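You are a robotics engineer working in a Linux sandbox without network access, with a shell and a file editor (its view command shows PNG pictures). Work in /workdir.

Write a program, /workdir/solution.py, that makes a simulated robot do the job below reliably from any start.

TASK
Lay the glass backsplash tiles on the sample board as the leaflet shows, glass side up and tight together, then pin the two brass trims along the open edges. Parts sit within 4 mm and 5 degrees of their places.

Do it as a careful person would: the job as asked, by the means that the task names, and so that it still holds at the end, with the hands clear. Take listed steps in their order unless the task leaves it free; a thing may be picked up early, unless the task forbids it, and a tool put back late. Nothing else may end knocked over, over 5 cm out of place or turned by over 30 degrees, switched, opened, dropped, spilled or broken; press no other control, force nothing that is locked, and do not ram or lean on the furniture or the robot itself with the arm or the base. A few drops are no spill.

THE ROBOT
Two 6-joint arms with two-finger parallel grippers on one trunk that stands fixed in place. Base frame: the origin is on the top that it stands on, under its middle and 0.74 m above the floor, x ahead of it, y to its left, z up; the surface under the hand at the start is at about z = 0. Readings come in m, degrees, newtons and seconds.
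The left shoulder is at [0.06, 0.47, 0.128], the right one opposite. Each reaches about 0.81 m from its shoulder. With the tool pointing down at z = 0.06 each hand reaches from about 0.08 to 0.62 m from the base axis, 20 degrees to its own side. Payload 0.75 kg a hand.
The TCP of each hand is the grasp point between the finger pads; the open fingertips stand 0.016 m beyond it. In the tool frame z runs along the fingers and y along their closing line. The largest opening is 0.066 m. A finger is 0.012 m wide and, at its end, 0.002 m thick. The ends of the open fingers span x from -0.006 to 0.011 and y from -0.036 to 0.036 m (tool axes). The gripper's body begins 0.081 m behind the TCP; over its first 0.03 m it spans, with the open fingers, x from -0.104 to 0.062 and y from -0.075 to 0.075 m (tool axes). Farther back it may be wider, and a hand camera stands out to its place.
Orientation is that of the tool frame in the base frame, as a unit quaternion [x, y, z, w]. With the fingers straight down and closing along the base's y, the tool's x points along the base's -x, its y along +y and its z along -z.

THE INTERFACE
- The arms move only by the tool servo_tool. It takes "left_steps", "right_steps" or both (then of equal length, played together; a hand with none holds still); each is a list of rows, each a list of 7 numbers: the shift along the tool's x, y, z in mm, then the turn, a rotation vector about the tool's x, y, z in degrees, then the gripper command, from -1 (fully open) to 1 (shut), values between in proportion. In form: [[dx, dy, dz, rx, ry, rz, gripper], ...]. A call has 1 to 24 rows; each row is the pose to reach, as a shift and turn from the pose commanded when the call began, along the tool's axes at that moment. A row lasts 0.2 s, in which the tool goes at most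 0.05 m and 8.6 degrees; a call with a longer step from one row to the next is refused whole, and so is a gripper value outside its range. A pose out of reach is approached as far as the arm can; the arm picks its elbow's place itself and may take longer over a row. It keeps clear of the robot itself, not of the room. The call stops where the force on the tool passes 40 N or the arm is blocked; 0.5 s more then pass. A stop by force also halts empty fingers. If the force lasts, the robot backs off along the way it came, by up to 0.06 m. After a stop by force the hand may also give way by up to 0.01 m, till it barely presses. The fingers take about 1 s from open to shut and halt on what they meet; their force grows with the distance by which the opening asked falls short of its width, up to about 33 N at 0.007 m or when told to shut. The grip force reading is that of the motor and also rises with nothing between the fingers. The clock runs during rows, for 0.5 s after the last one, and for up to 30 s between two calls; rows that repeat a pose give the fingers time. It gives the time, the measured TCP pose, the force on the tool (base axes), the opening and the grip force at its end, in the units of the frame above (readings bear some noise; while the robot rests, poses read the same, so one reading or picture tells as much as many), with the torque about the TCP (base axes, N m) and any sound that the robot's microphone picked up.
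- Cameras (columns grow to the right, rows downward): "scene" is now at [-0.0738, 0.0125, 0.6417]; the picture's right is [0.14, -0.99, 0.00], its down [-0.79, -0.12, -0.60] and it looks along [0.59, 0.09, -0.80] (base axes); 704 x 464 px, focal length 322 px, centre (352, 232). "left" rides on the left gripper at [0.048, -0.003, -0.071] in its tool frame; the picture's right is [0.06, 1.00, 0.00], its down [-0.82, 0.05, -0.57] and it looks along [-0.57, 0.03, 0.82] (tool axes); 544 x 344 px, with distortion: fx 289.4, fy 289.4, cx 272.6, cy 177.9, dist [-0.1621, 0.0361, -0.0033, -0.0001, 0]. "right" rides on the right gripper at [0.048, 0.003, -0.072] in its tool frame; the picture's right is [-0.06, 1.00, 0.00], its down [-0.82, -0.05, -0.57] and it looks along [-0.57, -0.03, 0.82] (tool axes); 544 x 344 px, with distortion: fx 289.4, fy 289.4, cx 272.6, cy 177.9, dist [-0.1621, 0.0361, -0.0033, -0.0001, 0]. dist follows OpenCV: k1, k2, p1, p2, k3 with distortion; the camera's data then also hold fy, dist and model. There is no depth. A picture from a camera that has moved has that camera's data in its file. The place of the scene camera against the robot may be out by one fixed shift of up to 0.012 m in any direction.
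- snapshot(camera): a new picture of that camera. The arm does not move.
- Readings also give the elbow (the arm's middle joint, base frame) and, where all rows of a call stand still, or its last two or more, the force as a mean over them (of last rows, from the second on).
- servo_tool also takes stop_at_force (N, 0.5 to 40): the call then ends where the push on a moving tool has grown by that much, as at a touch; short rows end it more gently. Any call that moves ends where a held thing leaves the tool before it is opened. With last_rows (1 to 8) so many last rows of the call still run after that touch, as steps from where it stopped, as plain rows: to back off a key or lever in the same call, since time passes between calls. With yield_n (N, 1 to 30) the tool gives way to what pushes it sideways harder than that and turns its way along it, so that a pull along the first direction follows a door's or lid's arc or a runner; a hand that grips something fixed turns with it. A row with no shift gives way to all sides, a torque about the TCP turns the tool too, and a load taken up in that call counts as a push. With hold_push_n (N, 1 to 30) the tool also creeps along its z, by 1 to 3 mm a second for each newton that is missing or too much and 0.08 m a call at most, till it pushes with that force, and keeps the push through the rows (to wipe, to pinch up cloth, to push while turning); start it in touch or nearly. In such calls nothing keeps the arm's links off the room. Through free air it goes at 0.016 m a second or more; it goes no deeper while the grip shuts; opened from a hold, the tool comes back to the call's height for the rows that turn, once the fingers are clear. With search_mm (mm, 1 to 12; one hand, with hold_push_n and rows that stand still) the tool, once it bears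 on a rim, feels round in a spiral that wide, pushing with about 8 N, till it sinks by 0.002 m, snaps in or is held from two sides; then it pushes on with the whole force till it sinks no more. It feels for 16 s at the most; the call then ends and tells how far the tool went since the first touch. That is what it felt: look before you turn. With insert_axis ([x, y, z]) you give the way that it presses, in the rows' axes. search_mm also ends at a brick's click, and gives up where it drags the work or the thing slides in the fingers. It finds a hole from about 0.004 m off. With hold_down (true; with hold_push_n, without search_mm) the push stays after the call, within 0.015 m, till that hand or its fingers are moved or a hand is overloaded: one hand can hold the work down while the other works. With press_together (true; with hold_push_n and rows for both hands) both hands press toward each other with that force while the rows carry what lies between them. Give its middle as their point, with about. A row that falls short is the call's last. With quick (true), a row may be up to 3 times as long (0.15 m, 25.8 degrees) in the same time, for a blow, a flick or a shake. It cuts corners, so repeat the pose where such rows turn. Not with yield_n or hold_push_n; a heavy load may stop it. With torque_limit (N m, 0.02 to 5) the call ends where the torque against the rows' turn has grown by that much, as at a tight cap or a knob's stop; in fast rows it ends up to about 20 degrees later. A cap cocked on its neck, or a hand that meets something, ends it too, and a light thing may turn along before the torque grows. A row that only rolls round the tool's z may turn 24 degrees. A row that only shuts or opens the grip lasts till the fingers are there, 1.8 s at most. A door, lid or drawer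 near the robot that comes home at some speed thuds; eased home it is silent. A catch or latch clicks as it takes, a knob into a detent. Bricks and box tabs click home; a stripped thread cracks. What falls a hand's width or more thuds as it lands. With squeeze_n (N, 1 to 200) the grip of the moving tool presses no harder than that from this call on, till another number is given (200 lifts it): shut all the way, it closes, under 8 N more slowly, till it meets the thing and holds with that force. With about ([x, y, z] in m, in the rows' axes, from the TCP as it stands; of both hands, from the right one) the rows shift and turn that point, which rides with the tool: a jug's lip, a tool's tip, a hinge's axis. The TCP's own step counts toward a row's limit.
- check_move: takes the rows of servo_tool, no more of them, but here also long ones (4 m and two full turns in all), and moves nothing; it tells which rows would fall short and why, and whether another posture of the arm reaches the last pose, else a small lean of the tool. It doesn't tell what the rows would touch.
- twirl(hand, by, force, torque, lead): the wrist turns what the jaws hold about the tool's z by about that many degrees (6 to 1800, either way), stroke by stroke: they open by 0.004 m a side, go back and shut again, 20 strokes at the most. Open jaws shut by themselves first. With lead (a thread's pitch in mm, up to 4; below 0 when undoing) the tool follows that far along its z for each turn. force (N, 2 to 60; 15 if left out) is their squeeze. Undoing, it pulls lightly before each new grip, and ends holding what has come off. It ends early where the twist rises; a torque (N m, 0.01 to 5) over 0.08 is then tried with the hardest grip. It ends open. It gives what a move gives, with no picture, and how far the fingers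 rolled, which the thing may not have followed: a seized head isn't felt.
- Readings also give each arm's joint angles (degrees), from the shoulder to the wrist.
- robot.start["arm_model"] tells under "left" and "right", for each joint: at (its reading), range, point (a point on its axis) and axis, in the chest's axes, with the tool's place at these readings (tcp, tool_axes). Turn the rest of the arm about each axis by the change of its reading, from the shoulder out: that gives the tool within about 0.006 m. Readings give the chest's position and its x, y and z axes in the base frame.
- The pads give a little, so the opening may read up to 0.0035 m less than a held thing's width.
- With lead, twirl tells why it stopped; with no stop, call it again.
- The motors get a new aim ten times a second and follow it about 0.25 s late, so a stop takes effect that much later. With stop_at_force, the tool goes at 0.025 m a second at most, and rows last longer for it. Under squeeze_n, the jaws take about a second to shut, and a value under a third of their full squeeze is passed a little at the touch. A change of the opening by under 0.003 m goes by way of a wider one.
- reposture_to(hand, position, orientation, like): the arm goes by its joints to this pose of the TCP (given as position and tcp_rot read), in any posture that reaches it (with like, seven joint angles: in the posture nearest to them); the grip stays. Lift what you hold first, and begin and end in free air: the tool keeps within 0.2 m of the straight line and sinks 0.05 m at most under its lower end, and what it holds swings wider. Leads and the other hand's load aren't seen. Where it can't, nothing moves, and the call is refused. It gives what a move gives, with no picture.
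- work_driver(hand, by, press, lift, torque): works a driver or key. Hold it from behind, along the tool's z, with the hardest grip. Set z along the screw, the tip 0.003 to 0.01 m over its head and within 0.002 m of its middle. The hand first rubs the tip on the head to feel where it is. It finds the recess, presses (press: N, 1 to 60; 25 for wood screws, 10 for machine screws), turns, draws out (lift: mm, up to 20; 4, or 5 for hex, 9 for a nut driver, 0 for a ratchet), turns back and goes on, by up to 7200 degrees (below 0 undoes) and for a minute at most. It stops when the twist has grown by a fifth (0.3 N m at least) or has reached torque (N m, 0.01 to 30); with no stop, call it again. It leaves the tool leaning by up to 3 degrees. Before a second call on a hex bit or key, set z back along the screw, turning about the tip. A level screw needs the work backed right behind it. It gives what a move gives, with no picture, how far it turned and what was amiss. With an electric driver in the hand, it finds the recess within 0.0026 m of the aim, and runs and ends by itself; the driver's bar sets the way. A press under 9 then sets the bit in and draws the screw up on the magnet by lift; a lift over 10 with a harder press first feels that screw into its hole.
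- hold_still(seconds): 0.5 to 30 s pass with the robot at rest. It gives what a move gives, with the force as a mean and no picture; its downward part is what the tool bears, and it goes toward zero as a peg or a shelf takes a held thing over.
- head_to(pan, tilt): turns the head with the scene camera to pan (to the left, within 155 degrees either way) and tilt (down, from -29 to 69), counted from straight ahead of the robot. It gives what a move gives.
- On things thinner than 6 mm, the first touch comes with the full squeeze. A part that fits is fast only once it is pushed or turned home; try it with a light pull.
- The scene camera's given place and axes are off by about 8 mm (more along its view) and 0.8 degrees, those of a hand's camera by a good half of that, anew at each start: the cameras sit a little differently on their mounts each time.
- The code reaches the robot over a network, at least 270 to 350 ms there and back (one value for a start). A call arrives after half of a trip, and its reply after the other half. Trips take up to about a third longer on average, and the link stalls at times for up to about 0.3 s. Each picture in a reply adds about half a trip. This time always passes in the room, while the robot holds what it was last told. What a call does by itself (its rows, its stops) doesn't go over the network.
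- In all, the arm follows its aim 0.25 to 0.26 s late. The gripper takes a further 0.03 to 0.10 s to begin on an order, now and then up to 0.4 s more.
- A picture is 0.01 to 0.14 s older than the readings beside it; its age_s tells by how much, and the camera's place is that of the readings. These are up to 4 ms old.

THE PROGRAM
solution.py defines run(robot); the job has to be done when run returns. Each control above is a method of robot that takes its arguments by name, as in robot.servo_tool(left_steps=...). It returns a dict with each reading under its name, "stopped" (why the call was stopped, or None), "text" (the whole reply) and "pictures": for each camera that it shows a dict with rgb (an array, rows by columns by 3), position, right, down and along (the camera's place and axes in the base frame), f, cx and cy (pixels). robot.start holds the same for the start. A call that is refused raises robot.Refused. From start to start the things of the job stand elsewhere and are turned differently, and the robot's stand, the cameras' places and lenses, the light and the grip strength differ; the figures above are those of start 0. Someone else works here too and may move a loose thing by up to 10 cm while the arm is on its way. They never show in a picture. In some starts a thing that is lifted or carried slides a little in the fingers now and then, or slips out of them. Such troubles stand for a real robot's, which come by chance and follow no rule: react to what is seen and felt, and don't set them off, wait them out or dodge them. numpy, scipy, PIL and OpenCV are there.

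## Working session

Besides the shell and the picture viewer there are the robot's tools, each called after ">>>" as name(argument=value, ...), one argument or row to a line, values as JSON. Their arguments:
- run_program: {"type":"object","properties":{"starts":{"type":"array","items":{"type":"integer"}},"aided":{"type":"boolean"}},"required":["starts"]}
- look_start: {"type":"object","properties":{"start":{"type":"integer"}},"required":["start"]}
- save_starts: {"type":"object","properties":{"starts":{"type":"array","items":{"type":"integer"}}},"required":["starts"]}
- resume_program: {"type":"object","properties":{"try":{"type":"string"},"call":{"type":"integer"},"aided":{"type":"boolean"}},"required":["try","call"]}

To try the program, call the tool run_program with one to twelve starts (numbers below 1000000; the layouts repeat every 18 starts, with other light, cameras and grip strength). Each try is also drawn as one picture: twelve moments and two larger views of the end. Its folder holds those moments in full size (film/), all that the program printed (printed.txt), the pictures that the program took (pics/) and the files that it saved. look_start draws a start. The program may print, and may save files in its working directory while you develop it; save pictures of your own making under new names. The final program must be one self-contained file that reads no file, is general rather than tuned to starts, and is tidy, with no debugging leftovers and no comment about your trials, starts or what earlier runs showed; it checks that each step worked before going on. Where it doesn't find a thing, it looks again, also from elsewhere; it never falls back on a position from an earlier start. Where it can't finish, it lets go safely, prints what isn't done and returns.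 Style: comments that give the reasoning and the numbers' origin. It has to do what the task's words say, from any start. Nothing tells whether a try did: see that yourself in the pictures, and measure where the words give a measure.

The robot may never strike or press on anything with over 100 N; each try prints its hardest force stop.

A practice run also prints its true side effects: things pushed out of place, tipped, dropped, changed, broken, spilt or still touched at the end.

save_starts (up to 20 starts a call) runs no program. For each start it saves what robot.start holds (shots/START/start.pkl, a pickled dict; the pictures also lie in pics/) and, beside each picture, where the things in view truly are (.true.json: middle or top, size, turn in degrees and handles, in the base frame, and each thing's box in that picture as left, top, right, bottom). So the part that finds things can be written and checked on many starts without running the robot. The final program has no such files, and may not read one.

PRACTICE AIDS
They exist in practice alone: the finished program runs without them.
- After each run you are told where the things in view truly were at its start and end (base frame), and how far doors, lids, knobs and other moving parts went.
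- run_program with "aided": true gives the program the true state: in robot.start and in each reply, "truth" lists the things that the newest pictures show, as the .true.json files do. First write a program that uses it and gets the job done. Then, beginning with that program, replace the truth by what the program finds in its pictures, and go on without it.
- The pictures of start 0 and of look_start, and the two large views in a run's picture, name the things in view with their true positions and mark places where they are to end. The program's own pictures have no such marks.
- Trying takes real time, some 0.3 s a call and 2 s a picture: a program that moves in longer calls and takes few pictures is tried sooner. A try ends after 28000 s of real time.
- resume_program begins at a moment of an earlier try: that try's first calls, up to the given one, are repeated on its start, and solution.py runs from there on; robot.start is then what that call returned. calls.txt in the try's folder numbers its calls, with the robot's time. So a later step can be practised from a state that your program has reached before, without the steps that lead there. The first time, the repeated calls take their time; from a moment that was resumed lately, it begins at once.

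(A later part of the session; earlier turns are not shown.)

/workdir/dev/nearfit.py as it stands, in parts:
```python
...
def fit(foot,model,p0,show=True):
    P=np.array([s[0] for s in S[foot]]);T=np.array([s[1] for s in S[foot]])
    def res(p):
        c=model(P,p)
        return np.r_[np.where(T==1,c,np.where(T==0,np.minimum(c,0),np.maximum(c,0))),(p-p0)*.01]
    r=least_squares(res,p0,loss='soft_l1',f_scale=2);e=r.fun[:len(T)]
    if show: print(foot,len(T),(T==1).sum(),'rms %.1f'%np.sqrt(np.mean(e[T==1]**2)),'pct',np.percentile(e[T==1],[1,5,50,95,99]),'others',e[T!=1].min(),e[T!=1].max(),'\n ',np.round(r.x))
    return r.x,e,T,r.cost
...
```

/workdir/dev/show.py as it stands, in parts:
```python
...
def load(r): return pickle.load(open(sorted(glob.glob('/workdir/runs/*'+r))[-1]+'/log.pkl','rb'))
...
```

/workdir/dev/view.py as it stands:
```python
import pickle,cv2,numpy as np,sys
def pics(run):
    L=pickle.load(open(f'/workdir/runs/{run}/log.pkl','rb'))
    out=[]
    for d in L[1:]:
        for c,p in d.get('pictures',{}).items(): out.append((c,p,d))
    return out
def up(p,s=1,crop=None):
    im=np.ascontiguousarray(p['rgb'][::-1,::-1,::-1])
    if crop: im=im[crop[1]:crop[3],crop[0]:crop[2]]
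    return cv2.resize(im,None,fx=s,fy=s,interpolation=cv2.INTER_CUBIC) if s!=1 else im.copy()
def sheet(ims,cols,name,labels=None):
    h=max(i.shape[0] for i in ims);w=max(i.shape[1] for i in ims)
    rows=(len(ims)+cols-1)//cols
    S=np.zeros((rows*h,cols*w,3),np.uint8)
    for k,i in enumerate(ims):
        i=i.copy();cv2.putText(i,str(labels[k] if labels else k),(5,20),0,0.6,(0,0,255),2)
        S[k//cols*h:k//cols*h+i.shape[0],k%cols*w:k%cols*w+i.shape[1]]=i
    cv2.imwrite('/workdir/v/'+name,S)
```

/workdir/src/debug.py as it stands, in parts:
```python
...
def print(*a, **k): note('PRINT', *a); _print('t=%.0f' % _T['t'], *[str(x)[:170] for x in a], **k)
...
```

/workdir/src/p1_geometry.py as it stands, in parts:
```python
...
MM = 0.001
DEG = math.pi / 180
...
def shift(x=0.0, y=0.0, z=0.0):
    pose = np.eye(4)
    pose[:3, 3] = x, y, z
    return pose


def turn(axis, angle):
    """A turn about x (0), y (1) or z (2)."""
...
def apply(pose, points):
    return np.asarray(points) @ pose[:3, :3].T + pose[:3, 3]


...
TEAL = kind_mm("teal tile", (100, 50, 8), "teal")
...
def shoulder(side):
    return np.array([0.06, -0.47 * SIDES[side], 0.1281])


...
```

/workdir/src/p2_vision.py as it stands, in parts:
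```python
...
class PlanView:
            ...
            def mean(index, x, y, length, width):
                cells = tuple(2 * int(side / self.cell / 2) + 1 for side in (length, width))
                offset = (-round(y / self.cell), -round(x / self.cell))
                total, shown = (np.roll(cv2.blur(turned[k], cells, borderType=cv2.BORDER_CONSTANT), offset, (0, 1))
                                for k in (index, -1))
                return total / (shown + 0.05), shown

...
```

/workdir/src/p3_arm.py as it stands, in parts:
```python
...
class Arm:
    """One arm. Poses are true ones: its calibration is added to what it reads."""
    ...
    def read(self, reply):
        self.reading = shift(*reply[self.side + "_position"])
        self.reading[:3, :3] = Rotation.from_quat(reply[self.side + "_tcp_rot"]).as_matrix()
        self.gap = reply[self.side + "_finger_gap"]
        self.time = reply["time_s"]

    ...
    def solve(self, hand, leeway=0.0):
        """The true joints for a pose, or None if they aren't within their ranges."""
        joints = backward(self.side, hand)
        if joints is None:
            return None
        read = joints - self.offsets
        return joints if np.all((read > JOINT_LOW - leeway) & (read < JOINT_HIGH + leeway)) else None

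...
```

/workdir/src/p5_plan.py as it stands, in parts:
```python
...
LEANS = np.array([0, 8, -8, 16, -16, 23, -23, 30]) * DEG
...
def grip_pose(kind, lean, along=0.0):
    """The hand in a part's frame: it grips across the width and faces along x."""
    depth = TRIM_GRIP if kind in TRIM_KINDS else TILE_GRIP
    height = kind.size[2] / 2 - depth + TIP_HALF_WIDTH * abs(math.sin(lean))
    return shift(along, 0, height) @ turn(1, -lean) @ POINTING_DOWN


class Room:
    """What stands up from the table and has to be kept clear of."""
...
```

```bash
cd /workdir && export OMP_NUM_THREADS=1 && cat > dev/nearfit2.py <<'EOF'
__name__='x';exec(open('/workdir/dev/nearfit.py').read())
def world(P,sp):
    pts=np.r_[sp[:,:3],sp[:,:3]*(1,-1,1)];rad=np.r_[sp[:,3],sp[:,3]]
    return np.einsum('nij,kj->nki',P[:,:3,:3],pts)+P[:,None,:3,3]*1e3,rad
x,e,T,_=fit(True,model,np.array([171,133,4,-2,35,-16,-47,-1,42,-74,-36,-18,32,-73,-35,-61,58,-109,-43,6,-9,-125,-2.]),False)
B=np.array([s[2]['b']*(1 if s[2]['side']=='left' else -1) for s in S[True]])/DEG;Z=np.array([s[0][2,3]*1e3 for s in S[True]])
print('by bearing',[(b,round(float(np.mean(e[(T==1)&(B>b)&(B<b+12)])),1)) for b in range(-75,50,12)])
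# boundary radius of simple points against height / bearing
for foot in (True,False):
    P=np.array([s[0] for s in S[foot]]);T=np.array([s[1] for s in S[foot]])
    for z in (12,24,70,130):
        m=(T==1)&(abs(P[:,2,3]*1e3-z)<1);print(foot,z,m.sum(),(abs(P[:,2,3]*1e3-z)<1).sum(),np.percentile(np.hypot(*P[m,:2,3].T)*1e3,[0,25,50,75,100]) if m.any() else '')
def hexm(P,p):
    # hand: capsule chain; body: sphere of radius p0 at height p1 + cylinder radius p2 up to p3
    w,rad=world(P,p[4:].reshape(-1,4));r=np.hypot(w[...,0],w[...,1])
    a=np.hypot(r,w[...,2]-p[1])-p[0];d=r-p[2];h=w[...,2]-p[3];b=np.hypot(np.maximum(d,0),np.maximum(h,0))+np.minimum(np.maximum(d,h),0)
    return (np.minimum(a,b)-rad).min(1)
def two(P,p):
    w,rad=world(P,p[4:].reshape(-1,4));r=np.hypot(w[...,0],w[...,1]);out=[]
    for R,H in (p[:2],p[2:4]):
        d=r-R;h=w[...,2]-H;out.append(np.hypot(np.maximum(d,0),np.maximum(h,0))+np.minimum(np.maximum(d,h),0))
    return (np.minimum(*out)-rad).min(1)
rng=np.random.default_rng(1)
H0=np.array([(0,35,-10,15),(-6,40,-64,25),(-6,50,-100,25),(-80,0,-120,30),(45,0,-90,25),(0,0,-130,40)])
for foot,mod,b0 in ((True,two,(110,80,80,130)),(False,two,(60,100,30,500))):
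    best=[]
    for t in range(14):
        p0=np.r_[np.array(b0)+rng.normal(size=4)*15,(H0+rng.normal(size=H0.shape)*8).ravel()];best.append((fit(foot,mod,p0,False)[3],p0))
    for c,p0 in sorted(best,key=lambda b:b[0])[:2]: fit(foot,mod,p0)
EOF
timeout 550 python3 dev/nearfit2.py
```

```text
Counter({(True, "the arm would meet the robot's body"): 214, (False, None): 90, (False, "the arm would meet the robot's body"): 81, (True, None): 80, (False, 'joint 6 at its end (1 is at the shoulder)'): 37, (True, 'joint 6 at its end (1 is at the shoulder)'): 18})
by bearing [(-75, -3.1), (-63, -0.3), (-51, 1.4), (-39, 1.3), (-27, -1.0), (-15, -1.2), (-3, -1.2), (9, 0.4), (21, 0.7), (33, 1.2), (45, 2.0)]
True 12 49 56 [131.75 154.25 176.75 181.25 208.25]
True 24 124 136 [131.75 158.75 170.   176.75 212.75]
True 70 39 54 [131.75 140.75 149.75 154.25 167.75]
True 130 0 48 
False 12 24 29 [ 89.  95. 104. 119. 173.]
False 24 46 79 [ 89.  95. 101. 119. 185.]
False 70 10 41 [ 89. 101. 101. 107. 137.]
False 130 1 22 [137. 137. 137. 137. 137.]
True 294 212 rms 3.2 pct [-8.51 -5.24  0.13  4.51  8.26] others -5.608855038244155 0.0 
  [ 149.  107.  104.   92.   -1.   39.  -14.  -24.   -1.   42.  -74.  -10.  -19.   33.  -72.  -12.  -77.   -0. -107.   -9.   -9.   46.  -94.  -10.    7.   11. -140.   36.]
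True 294 212 rms 3.2 pct [-9.87 -5.86  0.17  4.99  8.1 ] others -5.947724011510019 0.0 
  [ 149.  107.   43.  133.   -2.   36.  -14.  -23.  -13.   34.  -76.   -8.    2.   43.  -71.  -14.  -75.   36. -128.   -5.   16.  -36.  -89.  -14.    5.  -14. -132.   29.]
False 171 81 rms 2.6 pct [-7.66 -4.1   0.17  3.93  7.46] others -2.8151008667259134 0.0 
  [-146.    1. -193.  504.   -4.   21.  -36.  230.   -7.   51. -101.  224.   -4.   61. -107.   21. -108.   13. -114.  202.   58.   -9. -101.  197.   -6.  -11. -144.   36.]
False 171 81 rms 3.5 pct [-7.69 -5.06  0.25  7.54  8.77] others -12.993508928594649 0.0 
  [  37.  101.   12.  490.  -10.   19.   -4.   30.    9.   46.  -48.   14.   -8.   52. -102.   17.  -80.    0. -137.   26.   35.   -1. -103.   12.   30.    3. -136.    2.]
```

```bash
cd /workdir && export OMP_NUM_THREADS=1 && cat > dev/nearfit3.py <<'EOF'
__name__='x';exec(open('/workdir/dev/nearfit.py').read())
def clear(P,sp,cyl):
    pts=np.r_[sp[:,:3],sp[:,:3]*(1,-1,1)];rad=np.r_[sp[:,3],sp[:,3]]
    w=np.einsum('nij,kj->nki',P[:,:3,:3],pts)+P[:,None,:3,3]*1e3;r=np.hypot(w[...,0],w[...,1]);out=[]
    for R,H in cyl:
        d=r-R;h=w[...,2]-H;out.append(np.hypot(np.maximum(d,0),np.maximum(h,0))+np.minimum(np.maximum(d,h),0))
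    return (np.min(out,0)-rad).min(1)
PP={f:np.array([s[0] for s in S[f]]) for f in S};TT={f:np.array([s[1] for s in S[f]]) for f in S}
def allres(p):
    sp=p[8:].reshape(-1,4);o=[]
    for f,cyl in ((True,p[:4].reshape(2,2)),(False,[p[4:6],(p[6],600)])):
        c=clear(PP[f],sp,cyl);T=TT[f];o.append(np.where(T==1,c,np.where(T==0,np.minimum(c,0),np.maximum(c,0))))
    return o
rng=np.random.default_rng(2);out=[]
for t in range(30):
    p0=np.r_[np.array([115,30,115,100,60,30,20,0.])+rng.normal(size=8)*10,(np.array([(-2,30,-14,10),(-6,42,-70,22),(-6,50,-101,22),(-90,0,-110,20),(50,0,-100,15),(0,0,-135,55)])+rng.normal(size=(6,4))*7).ravel()]
    r=least_squares(lambda p:np.r_[np.concatenate(allres(p)),(p-p0)*.03],p0,loss='soft_l1',f_scale=2);out.append((r.cost,r.x))
for c,x in sorted(out,key=lambda o:o[0])[:3]:
    print(round(c),np.round(x[:8]),np.round(x[8:]).reshape(-1,4).tolist())
    for e,f in zip(allres(np.round(x)),(True,False)): print('  ',np.percentile(e[TT[f]==1],[1,5,50,95,99]),e[TT[f]!=1].min(),e[TT[f]!=1].max())
EOF
timeout 550 python3 dev/nearfit3.py | tail -9
```

```text
(no output)
```

```bash
cd /workdir && export OMP_NUM_THREADS=1 && sed -i 's/for t in range(30):/for t in range(8):/; s/loss=.soft_l1.,f_scale=2);out/loss="soft_l1",f_scale=2,max_nfev=60);out/' dev/nearfit3.py && time timeout 200 python3 dev/nearfit3.py 2>&1 | tail -9
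```

```text
1108 [119.  26. 147. 104.  85.  93.  42.   8.] [[-2.0, 24.0, -21.0, -14.0], [-6.0, 36.0, -78.0, -3.0], [-2.0, 41.0, -98.0, -1.0], [-81.0, -4.0, -93.0, -12.0], [26.0, 2.0, -74.0, -16.0], [8.0, -11.0, -104.0, 3.0]]
   [-8.49 -6.01  0.65  5.72  8.46] -7.602731809416227 1.0046455434132042
   [-12.01  -6.78   0.84   9.11  14.64] -11.934877082535571 0.0
1141 [152.  87. 141. 132.  81.  86.  39.  28.] [[-3.0, 37.0, -55.0, -9.0], [-43.0, 58.0, -75.0, -37.0], [-3.0, 45.0, -119.0, -6.0], [-107.0, -32.0, -154.0, -20.0], [63.0, 14.0, -127.0, -25.0], [31.0, 24.0, -120.0, -32.0]]
   [-9.51 -6.2   0.15  6.26  8.23] -6.367223898746772 2.1276034220479687
   [-10.76  -7.7   -0.08   9.85  12.  ] -2.463234410476673 0.0
1143 [101.  22. 144. 101.  70.  99.  13.   9.] [[-1.0, 40.0, -12.0, -19.0], [-6.0, 38.0, -77.0, -1.0], [1.0, 29.0, -132.0, 30.0], [-109.0, 25.0, -153.0, 7.0], [22.0, -0.0, -84.0, -5.0], [-91.0, -220.0, 36.0, -111.0]]
   [-9.13 -7.02 -0.05  5.25  7.95] -6.041625674257219 0.0
   [-11.68  -7.39   0.32   5.5   10.84] -19.111629974758582 0.0
real	0m31.781s
user	0m31.619s
sys	0m0.102s
```

```bash
cd /workdir && export OMP_NUM_THREADS=1 && cat > dev/nearfit4.py <<'EOF'
exec(open('/workdir/dev/t.py').read())
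sp=np.array([(-2,39,-14,-24),(-3,42,-74,-10),(-19,33,-72,-12),(-77,0,-107,-9),(7,11,-140,36)]);pts=np.r_[sp[:,:3],sp[:,:3]*(1,-1,1)];rad=np.r_[sp[:,3],sp[:,3]]
def clr(side,h):
    w=(apply(h,pts*MM)-(*shoulder(side)[:2],0))*1e3;d=np.hypot(w[:,0],w[:,1])-149;z=w[:,2]-107
    return (np.hypot(np.maximum(d,0),np.maximum(z,0))+np.minimum(np.maximum(d,z),0)-rad).min()
class R: start=pickle.load(open('/workdir/shots/3/start.pkl','rb'))
arm=Arm(R,'left')
for n,x,y,yaw in [(1,219,516,-77),(12,219,434,-85),(3,219,445,-93),(4,227,490,-81),(8,205,398,-105),(9,192,322,-79),(11,232,451,-79),(16,201,556,-99),(13,212,493,-96)]:
    P=shift(x*MM,y*MM,.026)@turn(2,yaw*DEG);o=[]
    for al,le,t in itertools.product((0,-20,20,-40,40),LEANS,(0,1)):
        h=P@turn(2,t*math.pi)@grip_pose(TEAL,le,al*MM)
        if arm.solve(h) is not None: o.append((round(clr('left',h)),al,round(le/DEG),t,round(apply(h,Room.HAND)[:,1].max()*1e3)))
    print(n,'centre',max(a for a in o if a[1]==0),'20:',max(a for a in o if abs(a[1])==20),'all',sorted(o)[::-1][:4])
EOF
python3 dev/nearfit4.py
```

```text
1 centre (1, 0, 8, 1, 627) 20: (1, 20, 8, 1, 647) all [(10, -40, 30, 0, 701), (8, 40, -23, 1, 726), (5, -40, 23, 0, 688), (4, 40, -16, 1, 713)]
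12 centre (2, 0, 30, 1, 498) 20: (13, 20, -23, 0, 453) all [(26, 40, -23, 0, 433), (25, -40, 30, 1, 458), (21, 40, -16, 0, 444), (21, -40, 23, 1, 472)]
3 centre (-2, 0, 23, 1, 520) 20: (1, 20, 8, 0, 515) all [(10, -40, 30, 1, 466), (8, 40, -23, 0, 442), (5, -40, 23, 1, 480), (4, 40, -16, 0, 453)]
4 centre (1, 0, 8, 1, 597) 20: (1, 20, 8, 1, 617) all [(11, -40, 30, 1, 519), (9, 40, -23, 0, 494), (6, -40, 23, 1, 533), (5, 40, -16, 0, 505)]
8 centre (0, 0, -8, 0, 471) 20: (6, -20, 30, 1, 454) all [(17, 40, -23, 0, 410), (17, -40, 30, 1, 434), (13, -40, 23, 1, 448), (12, 40, -16, 0, 421)]
9 centre (63, 0, -23, 0, 368) 20: (82, 20, -23, 0, 349) all [(99, 40, -23, 0, 329), (97, -40, 30, 1, 354), (86, 40, -16, 0, 340), (84, -40, 23, 1, 367)]
11 centre (11, 0, 30, 1, 522) 20: (23, -20, 30, 1, 502) all [(35, 40, -23, 0, 458), (34, -40, 30, 1, 483), (30, -40, 23, 1, 496), (29, 40, -16, 0, 469)]
16 centre (19, 0, -23, 1, 724) 20: (35, 20, -23, 1, 744) all [(52, 40, -23, 1, 763), (50, -40, 30, 0, 738), (48, 40, -16, 1, 751), (46, -40, 23, 0, 725)]
13 centre (-6, 0, -23, 1, 658) 20: (2, -20, 30, 0, 652) all [(14, 40, -23, 1, 698), (13, -40, 30, 0, 672), (9, 40, -16, 1, 685), (9, -40, 23, 0, 659)]
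```

```bash
cd /workdir; wc -l src/*.py; ls dev runs | head -150
```

```text
   144 src/debug.py
   277 src/p1_geometry.py
   461 src/p2_vision.py
   156 src/p3_arm.py
   232 src/p4_things.py
   252 src/p5_plan.py
   222 src/p6_bench.py
   273 src/p7_job.py
   191 src/p8_trim.py
    60 src/p9_run.py
  2268 total
dev:
an1.py
an2.py
an3.py
an4.py
an5.py
an6.py
an7.py
an8.py
bg.py
boardfit.pkl
e1.py
e2.py
e3.py
e4.py
e5.py
e6.py
e7.py
ed.py
ehead.py
explib.py
feas.py
fingerfit.pkl
jm.py
jm2.py
jm3.py
kin0.py
lay.py
lint.py
mosaic.py
moved.py
nearfit.py
nearfit2.py
nearfit3.py
nearfit4.py
plot.py
pushes.py
show.py
stiff.py
stops.py
t.py
tb1.py
tfollow.py
thand.py
tilegeo.py
tp1.py
tplan.py
tscan.py
tseat.py
ttrim.py
view.py
vis0.py
wall.py
x_exam.py
x_near.py
x_near2.py
x_probe.py
x_stiff.py
x_trim1.py
zoom.py

runs:
002_start1
003_start0
004_start13
004_start2
004_start3
005_start3
006_start4
007_start4
008_start29
008_start4
009_start4
010_start4
011_start4
012_start0
012_start10
012_start15
012_start2
012_start3
012_start6
013_start10
013_start15
014_start0
014_start10
014_start15
014_start2
014_start3
015_start3
016_start3
017_start0
018_start0
019_start0
020_start21
020_start23
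020_start24
020_start27
020_start32
020_start34
021_start0
022_start1
022_start11
022_start12
022_start13
022_start14
022_start16
022_start3
022_start4
022_start5
022_start7
022_start8
022_start9
023_start1
```

```bash
cd /workdir; cat src/p1_geometry.py src/p3_arm.py
```

```text
import functools
import itertools
import math
from collections import namedtuple

import cv2
import numpy as np
from scipy.spatial.transform import Rotation

MM = 0.001
DEG = math.pi / 180


# ---------------------------------------------------------------------------
# Poses: 4 x 4 matrices in metres
# ---------------------------------------------------------------------------

def shift(x=0.0, y=0.0, z=0.0):
    pose = np.eye(4)
    pose[:3, 3] = x, y, z
    return pose


def turn(axis, angle):
    """A turn about x (0), y (1) or z (2)."""
    i, j = (axis + 1) % 3, (axis + 2) % 3
    pose = np.eye(4)
    pose[i, i] = pose[j, j] = math.cos(angle)
    pose[j, i] = math.sin(angle)
    pose[i, j] = -pose[j, i]
    return pose


def inverse(pose):
    back = np.eye(4)
    back[:3, :3] = pose[:3, :3].T
    back[:3, 3] = -pose[:3, :3].T @ pose[:3, 3]
    return back


def apply(pose, points):
    return np.asarray(points) @ pose[:3, :3].T + pose[:3, 3]


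def to_pose(step):
    """The pose of a step, which is a shift followed by a rotation vector."""
    pose = shift(*step[:3])
    pose[:3, :3] = Rotation.from_rotvec(step[3:]).as_matrix()
    return pose


def to_step(pose):
    return np.r_[pose[:3, 3], Rotation.from_matrix(pose[:3, :3]).as_rotvec()]


def frame(axes, origin):
    """A pose from rounded axes (as columns), made exactly square."""
    u, _, v = np.linalg.svd(axes)
    pose = shift(*origin)
    pose[:3, :3] = u @ v
    return pose


def adjoint(pose):
    """Carries a small step from the axes of a pose to those of its parent."""
    axes = pose[:3, :3]
    return np.block([[axes, np.cross(pose[:3, 3], axes.T).T], [np.zeros((3, 3)), axes]])


def spread(*sigmas):
    """The covariance of a step from (mm, degrees) or from six such figures."""
    sigmas = np.repeat(sigmas, 6 // len(sigmas))
    return np.diag((sigmas * np.repeat([MM, DEG], 3)) ** 2)


def heading(pose):
    return math.atan2(pose[1, 0], pose[0, 0])


def level(pose):
    """The same place and heading, without any tilt."""
    return shift(*pose[:3, 3]) @ turn(2, heading(pose))


def wrap(angle):
    return (angle + math.pi) % (2 * math.pi) - math.pi


def distance(a, b):
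    return float(np.linalg.norm(a[:3, 3] - b[:3, 3]))


def ramp(value, zero, one):
    return np.clip((value - zero) / (one - zero), 0, 1)


# ---------------------------------------------------------------------------
# The things of the job. Sizes were measured in hand-camera pictures.
# ---------------------------------------------------------------------------

Box = namedtuple("Box", "low high colour")
Kind = namedtuple("Kind", "name size colour")


def box_mm(low, high, colour):
    return Box(np.array(low) * MM, np.array(high) * MM, colour)


def kind_mm(name, size, colour):
    return Kind(name, tuple(length * MM for length in size), colour)


# The board's frame lies in the middle of its top face, x to the right and y
# upward as the leaflet draws it, with the fixed brass rails at left and top.
SLAB = box_mm((-155, -122.5, -20), (155, 122.5, 0), "grey")
RAILS = [box_mm((-147, -72.5, 0), (-135, 114.5, 14), "brass"),
         box_mm((-147, 102.5, 0), (127, 114.5, 14), "brass")]
CORNER = np.array([-135, 102.5]) * MM
BOARD_TOP = 20 * MM
HOLES = np.array([(-122, -79), (90, -79), (121.5, -60), (121.5, 77)]) * MM
HOLE_RADIUS = 3.15 * MM

# A part's frame lies in its middle, x along it and z toward its show side.
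GREEN = kind_mm("green tile", (100, 50, 8), "green")
GREEN_HALF = kind_mm("green half tile", (50, 50, 8), "green")
WHITE = kind_mm("white tile", (100, 50, 8), "white")
WHITE_HALF = kind_mm("white half tile", (50, 50, 8), "white")
TEAL = kind_mm("teal tile", (100, 50, 8), "teal")
TEAL_HALF = kind_mm("teal half tile", (50, 50, 8), "teal")
MOSAIC = kind_mm("blue mosaic strip", (125, 25, 8), "blue")
LONG_TRIM = kind_mm("long brass trim", (262, 12, 14), "brass")
SHORT_TRIM = kind_mm("short brass trim", (187, 12, 14), "brass")
PIN_LENGTH, PIN_RADIUS, PIN_FROM_END = 9 * MM, 2.5 * MM, 25 * MM

TILE_KINDS = [GREEN, GREEN_HALF, WHITE, WHITE_HALF, TEAL, TEAL_HALF, MOSAIC]
TRIM_KINDS = [SHORT_TRIM, LONG_TRIM]

# A kind of part and the pose on the board where one belongs.
Slot = namedtuple("Slot", "kind place")


def tile_rows(*rows):
    """Slots for rows of tiles from the top rail down, each from the left rail on."""
    slots, top = [], CORNER[1]
    for row in rows:
        # Pushed tight, each tile takes up half a millimetre less than its nominal size.
        lengths, width = np.array([kind.size[0] for kind in row]) - 0.5 * MM, row[0].size[1] - 0.5 * MM
        middles = CORNER[0] + np.cumsum(lengths) - lengths / 2
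        slots.append([Slot(kind, shift(x, top - width / 2, kind.size[2] / 2)) for kind, x in zip(row, middles)])
        top -= width
    return slots


def trim_slot(kind, holes):
    x, y = holes[1] - holes[0]
    return Slot(kind, shift(*holes.mean(0), kind.size[2] / 2) @ turn(2, math.atan2(y, x)))


# Steps 2 to 5 of the leaflet lay one row each.
ROWS = tile_rows((GREEN, GREEN, GREEN_HALF), (MOSAIC, MOSAIC),
                 (WHITE_HALF, WHITE, WHITE), (GREEN, TEAL, TEAL_HALF))
# Step 6 pins both trims, in no given order. The short one goes first, for
# then each trim has a stop just beyond its +x end: the top rail, the short trim.
TRIMS = [trim_slot(SHORT_TRIM, HOLES[2:]), trim_slot(LONG_TRIM, HOLES[:2])]


def part_box(kind):
    half = np.array(kind.size) / 2
    return Box(-half, half, kind.colour)


def slot_box(slot):
    corners = apply(slot.place, box_corners(part_box(slot.kind)))
    return Box(corners.min(0), corners.max(0), slot.kind.colour)


def pin_feet(kind):
    x = kind.size[0] / 2 - PIN_FROM_END
    return np.array([(sign * x, 0, -kind.size[2] / 2 - PIN_LENGTH) for sign in (-1, 1)])


def outline_points(length, width, spacing=12 * MM):
    """A grid of points over a rectangle in the plane z = 0."""
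    x, y = (np.linspace(-side / 2, side / 2, math.ceil(side / spacing) + 1) for side in (length, width))
    return np.array([(a, b, 0) for a in x for b in y])


def box_corners(box):
    return np.array(list(itertools.product(*zip(box.low, box.high))))


def box_distance(box, points):
    """How far points lie outside a box; zero within it."""
    return np.linalg.norm(np.maximum(np.maximum(box.low - points, points - box.high), 0), axis=-1)


def same_looks(kind):
    """The turns about a part's z that leave it looking the same."""
    count = 4 if kind.size[0] == kind.size[1] else 2
    return [turn(2, 2 * math.pi * k / count) for k in range(count)]


# ---------------------------------------------------------------------------
# The arms. Link lengths are those of robot.start["arm_model"].
# ---------------------------------------------------------------------------

SIDES = {"left": -1, "right": 1}
UPPER_ARM, UPPER_ARM_BEND = math.hypot(0.06, 0.3), math.atan2(0.06, 0.3)
FOREARM, WRIST_TO_TCP = 0.3, 0.1997
# "The hand" here is the middle of the fingertips' edge, with the tool's axes.
TCP_TO_HAND = shift(4.3 * MM, 0, 16 * MM)
TIP_HALF_WIDTH = 4.9 * MM
FULL_GAP = 66 * MM
POINTING_DOWN = turn(1, math.pi)
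# The joints' ranges less a margin. The elbow stays bent and the wrist folded,
# clear of the postures in which small moves of the hand swing the joints.
JOINT_LOW = np.array([-150, -90, 32, -150, 20, -168]) * DEG
JOINT_HIGH = np.array([150, 66, 165, 150, 120, 168]) * DEG


def shoulder(side):
    return np.array([0.06, -0.47 * SIDES[side], 0.1281])


def arm_frames(side, joints):
    """The poses of the elbow, the wrist and the hand."""
    elbow = (shift(*shoulder(side)) @ turn(2, joints[0]) @ turn(1, joints[1])
             @ shift(0.06, 0, 0.3) @ turn(1, joints[2]))
    wrist = elbow @ shift(z=FOREARM) @ turn(2, joints[3]) @ turn(1, joints[4])
    return elbow, wrist, wrist @ turn(2, joints[5]) @ shift(z=WRIST_TO_TCP) @ TCP_TO_HAND


def forward(side, joints):
    return arm_frames(side, joints)[2]


def backward(side, hand):
    """The joints (elbow up) that put the hand at a pose; None out of reach."""
    x, y, z = apply(hand, -TCP_TO_HAND[:3, 3] - (0, 0, WRIST_TO_TCP)) - shoulder(side)
    out = math.hypot(x, y)
    cosine = (out * out + z * z - UPPER_ARM ** 2 - FOREARM ** 2) / (2 * UPPER_ARM * FOREARM)
    if abs(cosine) > 1:
        return None
    bend = math.acos(cosine)
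    swing = math.atan2(y, x)
    lift = (math.atan2(out, z) - UPPER_ARM_BEND
            - math.atan2(FOREARM * math.sin(bend), UPPER_ARM + FOREARM * cosine))
    elbow = bend + UPPER_ARM_BEND
    rest = turn(1, -lift - elbow) @ turn(2, -swing) @ hand
    return np.array([swing, lift, elbow, math.atan2(rest[1, 2], rest[0, 2]),
                     math.acos(max(-1.0, min(1.0, rest[2, 2]))), math.atan2(rest[2, 1], -rest[2, 0])])


def given_mount(side):
    """The camera's pose on the hand as the robot reports it."""
    s = SIDES[side]
    axes = [[-0.0598 * s, -0.8157, -0.5755], [0.9982, -0.049 * s, -0.0342 * s], [0, -0.5765, 0.8171]]
    return inverse(TCP_TO_HAND) @ frame(np.array(axes), (0.048, 0.003 * s, -0.0714))


# A finger in the hand's frame (mm), y counted outward from its inner tip.
# Three straight edges of its silhouette serve to find the camera's true mount.
FINGER_EDGES = np.array([[(4.9, -0.1, 0), (-4.9, -0.1, 0)],
                         [(-4.9, -0.1, 0), (-21.55, 4.56, -46)],
                         [(4.9, 1.82, 0), (14.1, 22.2, -46)]]) * MM
FINGER_OUTLINE = np.array([(-32, 7.5, -76), (-4.9, -0.1, 0), (4.9, -0.1, 0), (4.9, 1.8, 0),
                           (14.1, 22.2, -46), (17, 27, -58), (24, 29, -62), (26, 60, -62),
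                           (-4, 80, -76)]) * MM
# The gripper's body as the task gives it, and the wrist behind it.
HAND_BODY = box_mm((-108, -75, -150), (66, 75, -72), None)
WRIST = box_mm((-40, -40, -250), (40, 40, -150), None)


def on_finger(points, gap, sign):
    return (points + (0, gap / 2, 0)) * (1, sign, 1)


# ---------------------------------------------------------------------------
# Moving an arm
# ---------------------------------------------------------------------------

# Friction stops each joint this far short of its command, whichever way it
# goes (measured from commands and readings). At the shoulder it grows with reach.
JOINT_LAG = np.array([0.13, 0.5, 0.33, 0.12, 0.15, 0.2]) * DEG
JOINT_LAG_PER_METRE = np.array([0, 1.25, 0, 0, 0, 0]) * DEG
# The joints give like springs (N m per radian, measured by pressing on the table).
JOINT_STIFFNESS = np.array([143, 380, 380, 80, 240, 10])
ROW_SHIFT, ROW_TURN, CALL_ROWS = 49 * MM, 8.4 * DEG, 24  # the limits of servo_tool
TRAVEL_STEP, CAREFUL_STEP = 30 * MM, 8 * MM  # per row of 0.2 s
SAFE_LEEWAY = 8 * DEG  # what JOINT_LOW and JOINT_HIGH leave to the real limits


class Trouble(Exception):
    """A step didn't work out."""


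class OutOfTime(Exception):
    """Trying again has gone on for too long."""


class Arm:
    """One arm. Poses are true ones: its calibration is added to what it reads."""

    def __init__(self, robot, side):
        self.robot, self.side = robot, side
        self.offsets = np.zeros(6)
        self.mount = given_mount(side)
        self.read(robot.start)
        self.opening = self.gap
        self.command, self.command_known = self.reading, False
        self.load = None

    def read(self, reply):
        self.reading = shift(*reply[self.side + "_position"])
        self.reading[:3, :3] = Rotation.from_quat(reply[self.side + "_tcp_rot"]).as_matrix()
        self.gap = reply[self.side + "_finger_gap"]
        self.time = reply["time_s"]

    @property
    def joints(self):
        return backward(self.side, self.reading @ TCP_TO_HAND) + self.offsets

    @property
    def hand(self):
        return forward(self.side, self.joints)

    def solve(self, hand, leeway=0.0):
        """The true joints for a pose, or None if they aren't within their ranges."""
        joints = backward(self.side, hand)
        if joints is None:
            return None
        read = joints - self.offsets
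        return joints if np.all((read > JOINT_LOW - leeway) & (read < JOINT_HIGH + leeway)) else None

    def picture(self):
        data = self.robot.snapshot(camera=self.side)["pictures"][self.side]
        # The arm settles a little after a call, so the picture's own pose is the fresher reading.
        camera = frame(np.array([data["right"], data["down"], data["along"]]).T, data["position"])
        self.reading = camera @ inverse(TCP_TO_HAND @ given_mount(self.side))
        return Picture(data, self.mount, self.hand, self.gap)

    def line(self, start, goal, step):
        """Joints along a straight line of the hand, turning as the joints would by themselves."""
        end = self.solve(goal, SAFE_LEEWAY / 2)
        if end is None:
            raise Trouble(f"the {self.side} arm can't reach {np.round(goal[:3, 3], 3)}")
        begin = forward(self.side, start)
        count = math.ceil(max(distance(begin, goal) / step, np.abs(end - start).max() / (6 * DEG), 1))
        swung, straight = np.linspace(start, end, count + 1)[1:], []
        for joints, place in zip(swung, np.linspace(begin[:3, 3], goal[:3, 3], count + 1)[1:]):
            pose = forward(self.side, joints)
            pose[:3, 3] = place
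            straight.append(self.solve(pose, SAFE_LEEWAY))
        return list(swung) if any(joints is None for joints in straight) else straight

    def give(self, joints, force):
        """How far beyond the joints their command must lie for the hand to push with a force."""
        place = forward(self.side, joints)[:3, 3]
        levers = [(forward(self.side, joints + 1e-6 * step)[:3, 3] - place) / 1e-6 for step in np.eye(6)]
        return np.array(levers) @ force / JOINT_STIFFNESS

    def move(self, *legs, pressing=False, force=None, **options):
        """Plays legs in order, each a pose to travel to, a (pose, step) pair or a new opening.

        With a force, the hand ends by pushing with it. Merely aiming beyond a stop
        would push askew, as the arm is four times softer sideways than along its reach.
        """
        legs = [(leg, TRAVEL_STEP) if isinstance(leg, np.ndarray) else leg for leg in legs]
        joints, rows = self.joints, []
        for leg, following in zip(legs, legs[1:] + [None]):
            if not isinstance(leg, tuple):
                self.opening = leg
                rows.append((rows[-1][0] if rows else self.command, leg))
                continue
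            goal, step = leg
            lag = JOINT_LAG + JOINT_LAG_PER_METRE * np.linalg.norm(goal[:3, 3] - shoulder(self.side))
            for ahead in self.line(joints, goal, step):
                lead = lag * np.clip((ahead - joints) / (0.04 * DEG), -1, 1)
                rows.append((self._tool(ahead + lead), self.opening))
                joints = ahead
            if following is None and force is not None:
                rows += [(self._tool(joints + lead + share * self.give(joints, force)), self.opening) for share in (0.35, 0.7, 1, 1)]
            elif not isinstance(following, tuple) or following[1] < step:
                # The joints need 0.4 s to catch up. Then the command falls back
                # to where they are, or they would slowly creep on toward it.
                rows += [rows[-1]] * 2 + [(self._tool(joints), self.opening)]
        stopped = self.play(rows, **options)
        if stopped:
            raise Trouble(f"the {self.side} arm {stopped}")
        if not pressing and force is None:
            # The robot doesn't tell its command, but in free air the reading now shows it.
            drift = to_step(inverse(self.command) @ self.reading)
            self.command = self.command @ to_pose(drift * (0.6 if self.command_known else 1))
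            self.command_known = True

    def reach(self, goal, within):
        """Corrects what a move has left of its error. A degree counts as 1.7 mm."""
        for _ in range(3):
            if np.linalg.norm(to_step(inverse(self.hand) @ goal) * np.repeat([1, 0.1], 3)) > within:
                self.move(goal)

    @property
    def holding(self):
        """The pads give, so the gap reads up to 3.5 mm less than what they hold."""
        return self.load is not None and -5 * MM < self.gap - self.load.width < 2.5 * MM

    def _tool(self, joints):
        return forward(self.side, joints - self.offsets) @ inverse(TCP_TO_HAND)

    def play(self, rows, **options):
        """Sends (tool pose, opening) rows, split as the robot's limits ask. Returns why it stopped short, or None."""
        fine, last = [], self.command
        for pose, opening in rows:
            step = to_step(inverse(last) @ pose)
            count = math.ceil(max(np.linalg.norm(step[:3]) / ROW_SHIFT, np.linalg.norm(step[3:]) / ROW_TURN, 1))
            fine += [(last @ to_pose(step * (k + 1) / count), opening) for k in range(count)]
            last = pose
        for first in range(0, len(fine), CALL_ROWS):
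            chunk = fine[first:first + CALL_ROWS]
            steps = [(to_step(inverse(self.command) @ pose) / np.repeat([MM, DEG], 3)).round(3).tolist()
                     + [float(np.clip(1 - 2 * opening / FULL_GAP, -1, 1))] for pose, opening in chunk]
            try:
                reply = self.robot.servo_tool(**{self.side + "_steps": steps}, **options)
            except self.robot.Refused as refusal:
                return f"was refused a move: {refusal}"
            self.read(reply)
            self.command, self.opening = chunk[-1]
            if reply["stopped"] or "out of reach" in reply["text"]:
                self.command, self.command_known = self.reading, False
                return reply["stopped"] or "fell short of its goal"
        return None
```

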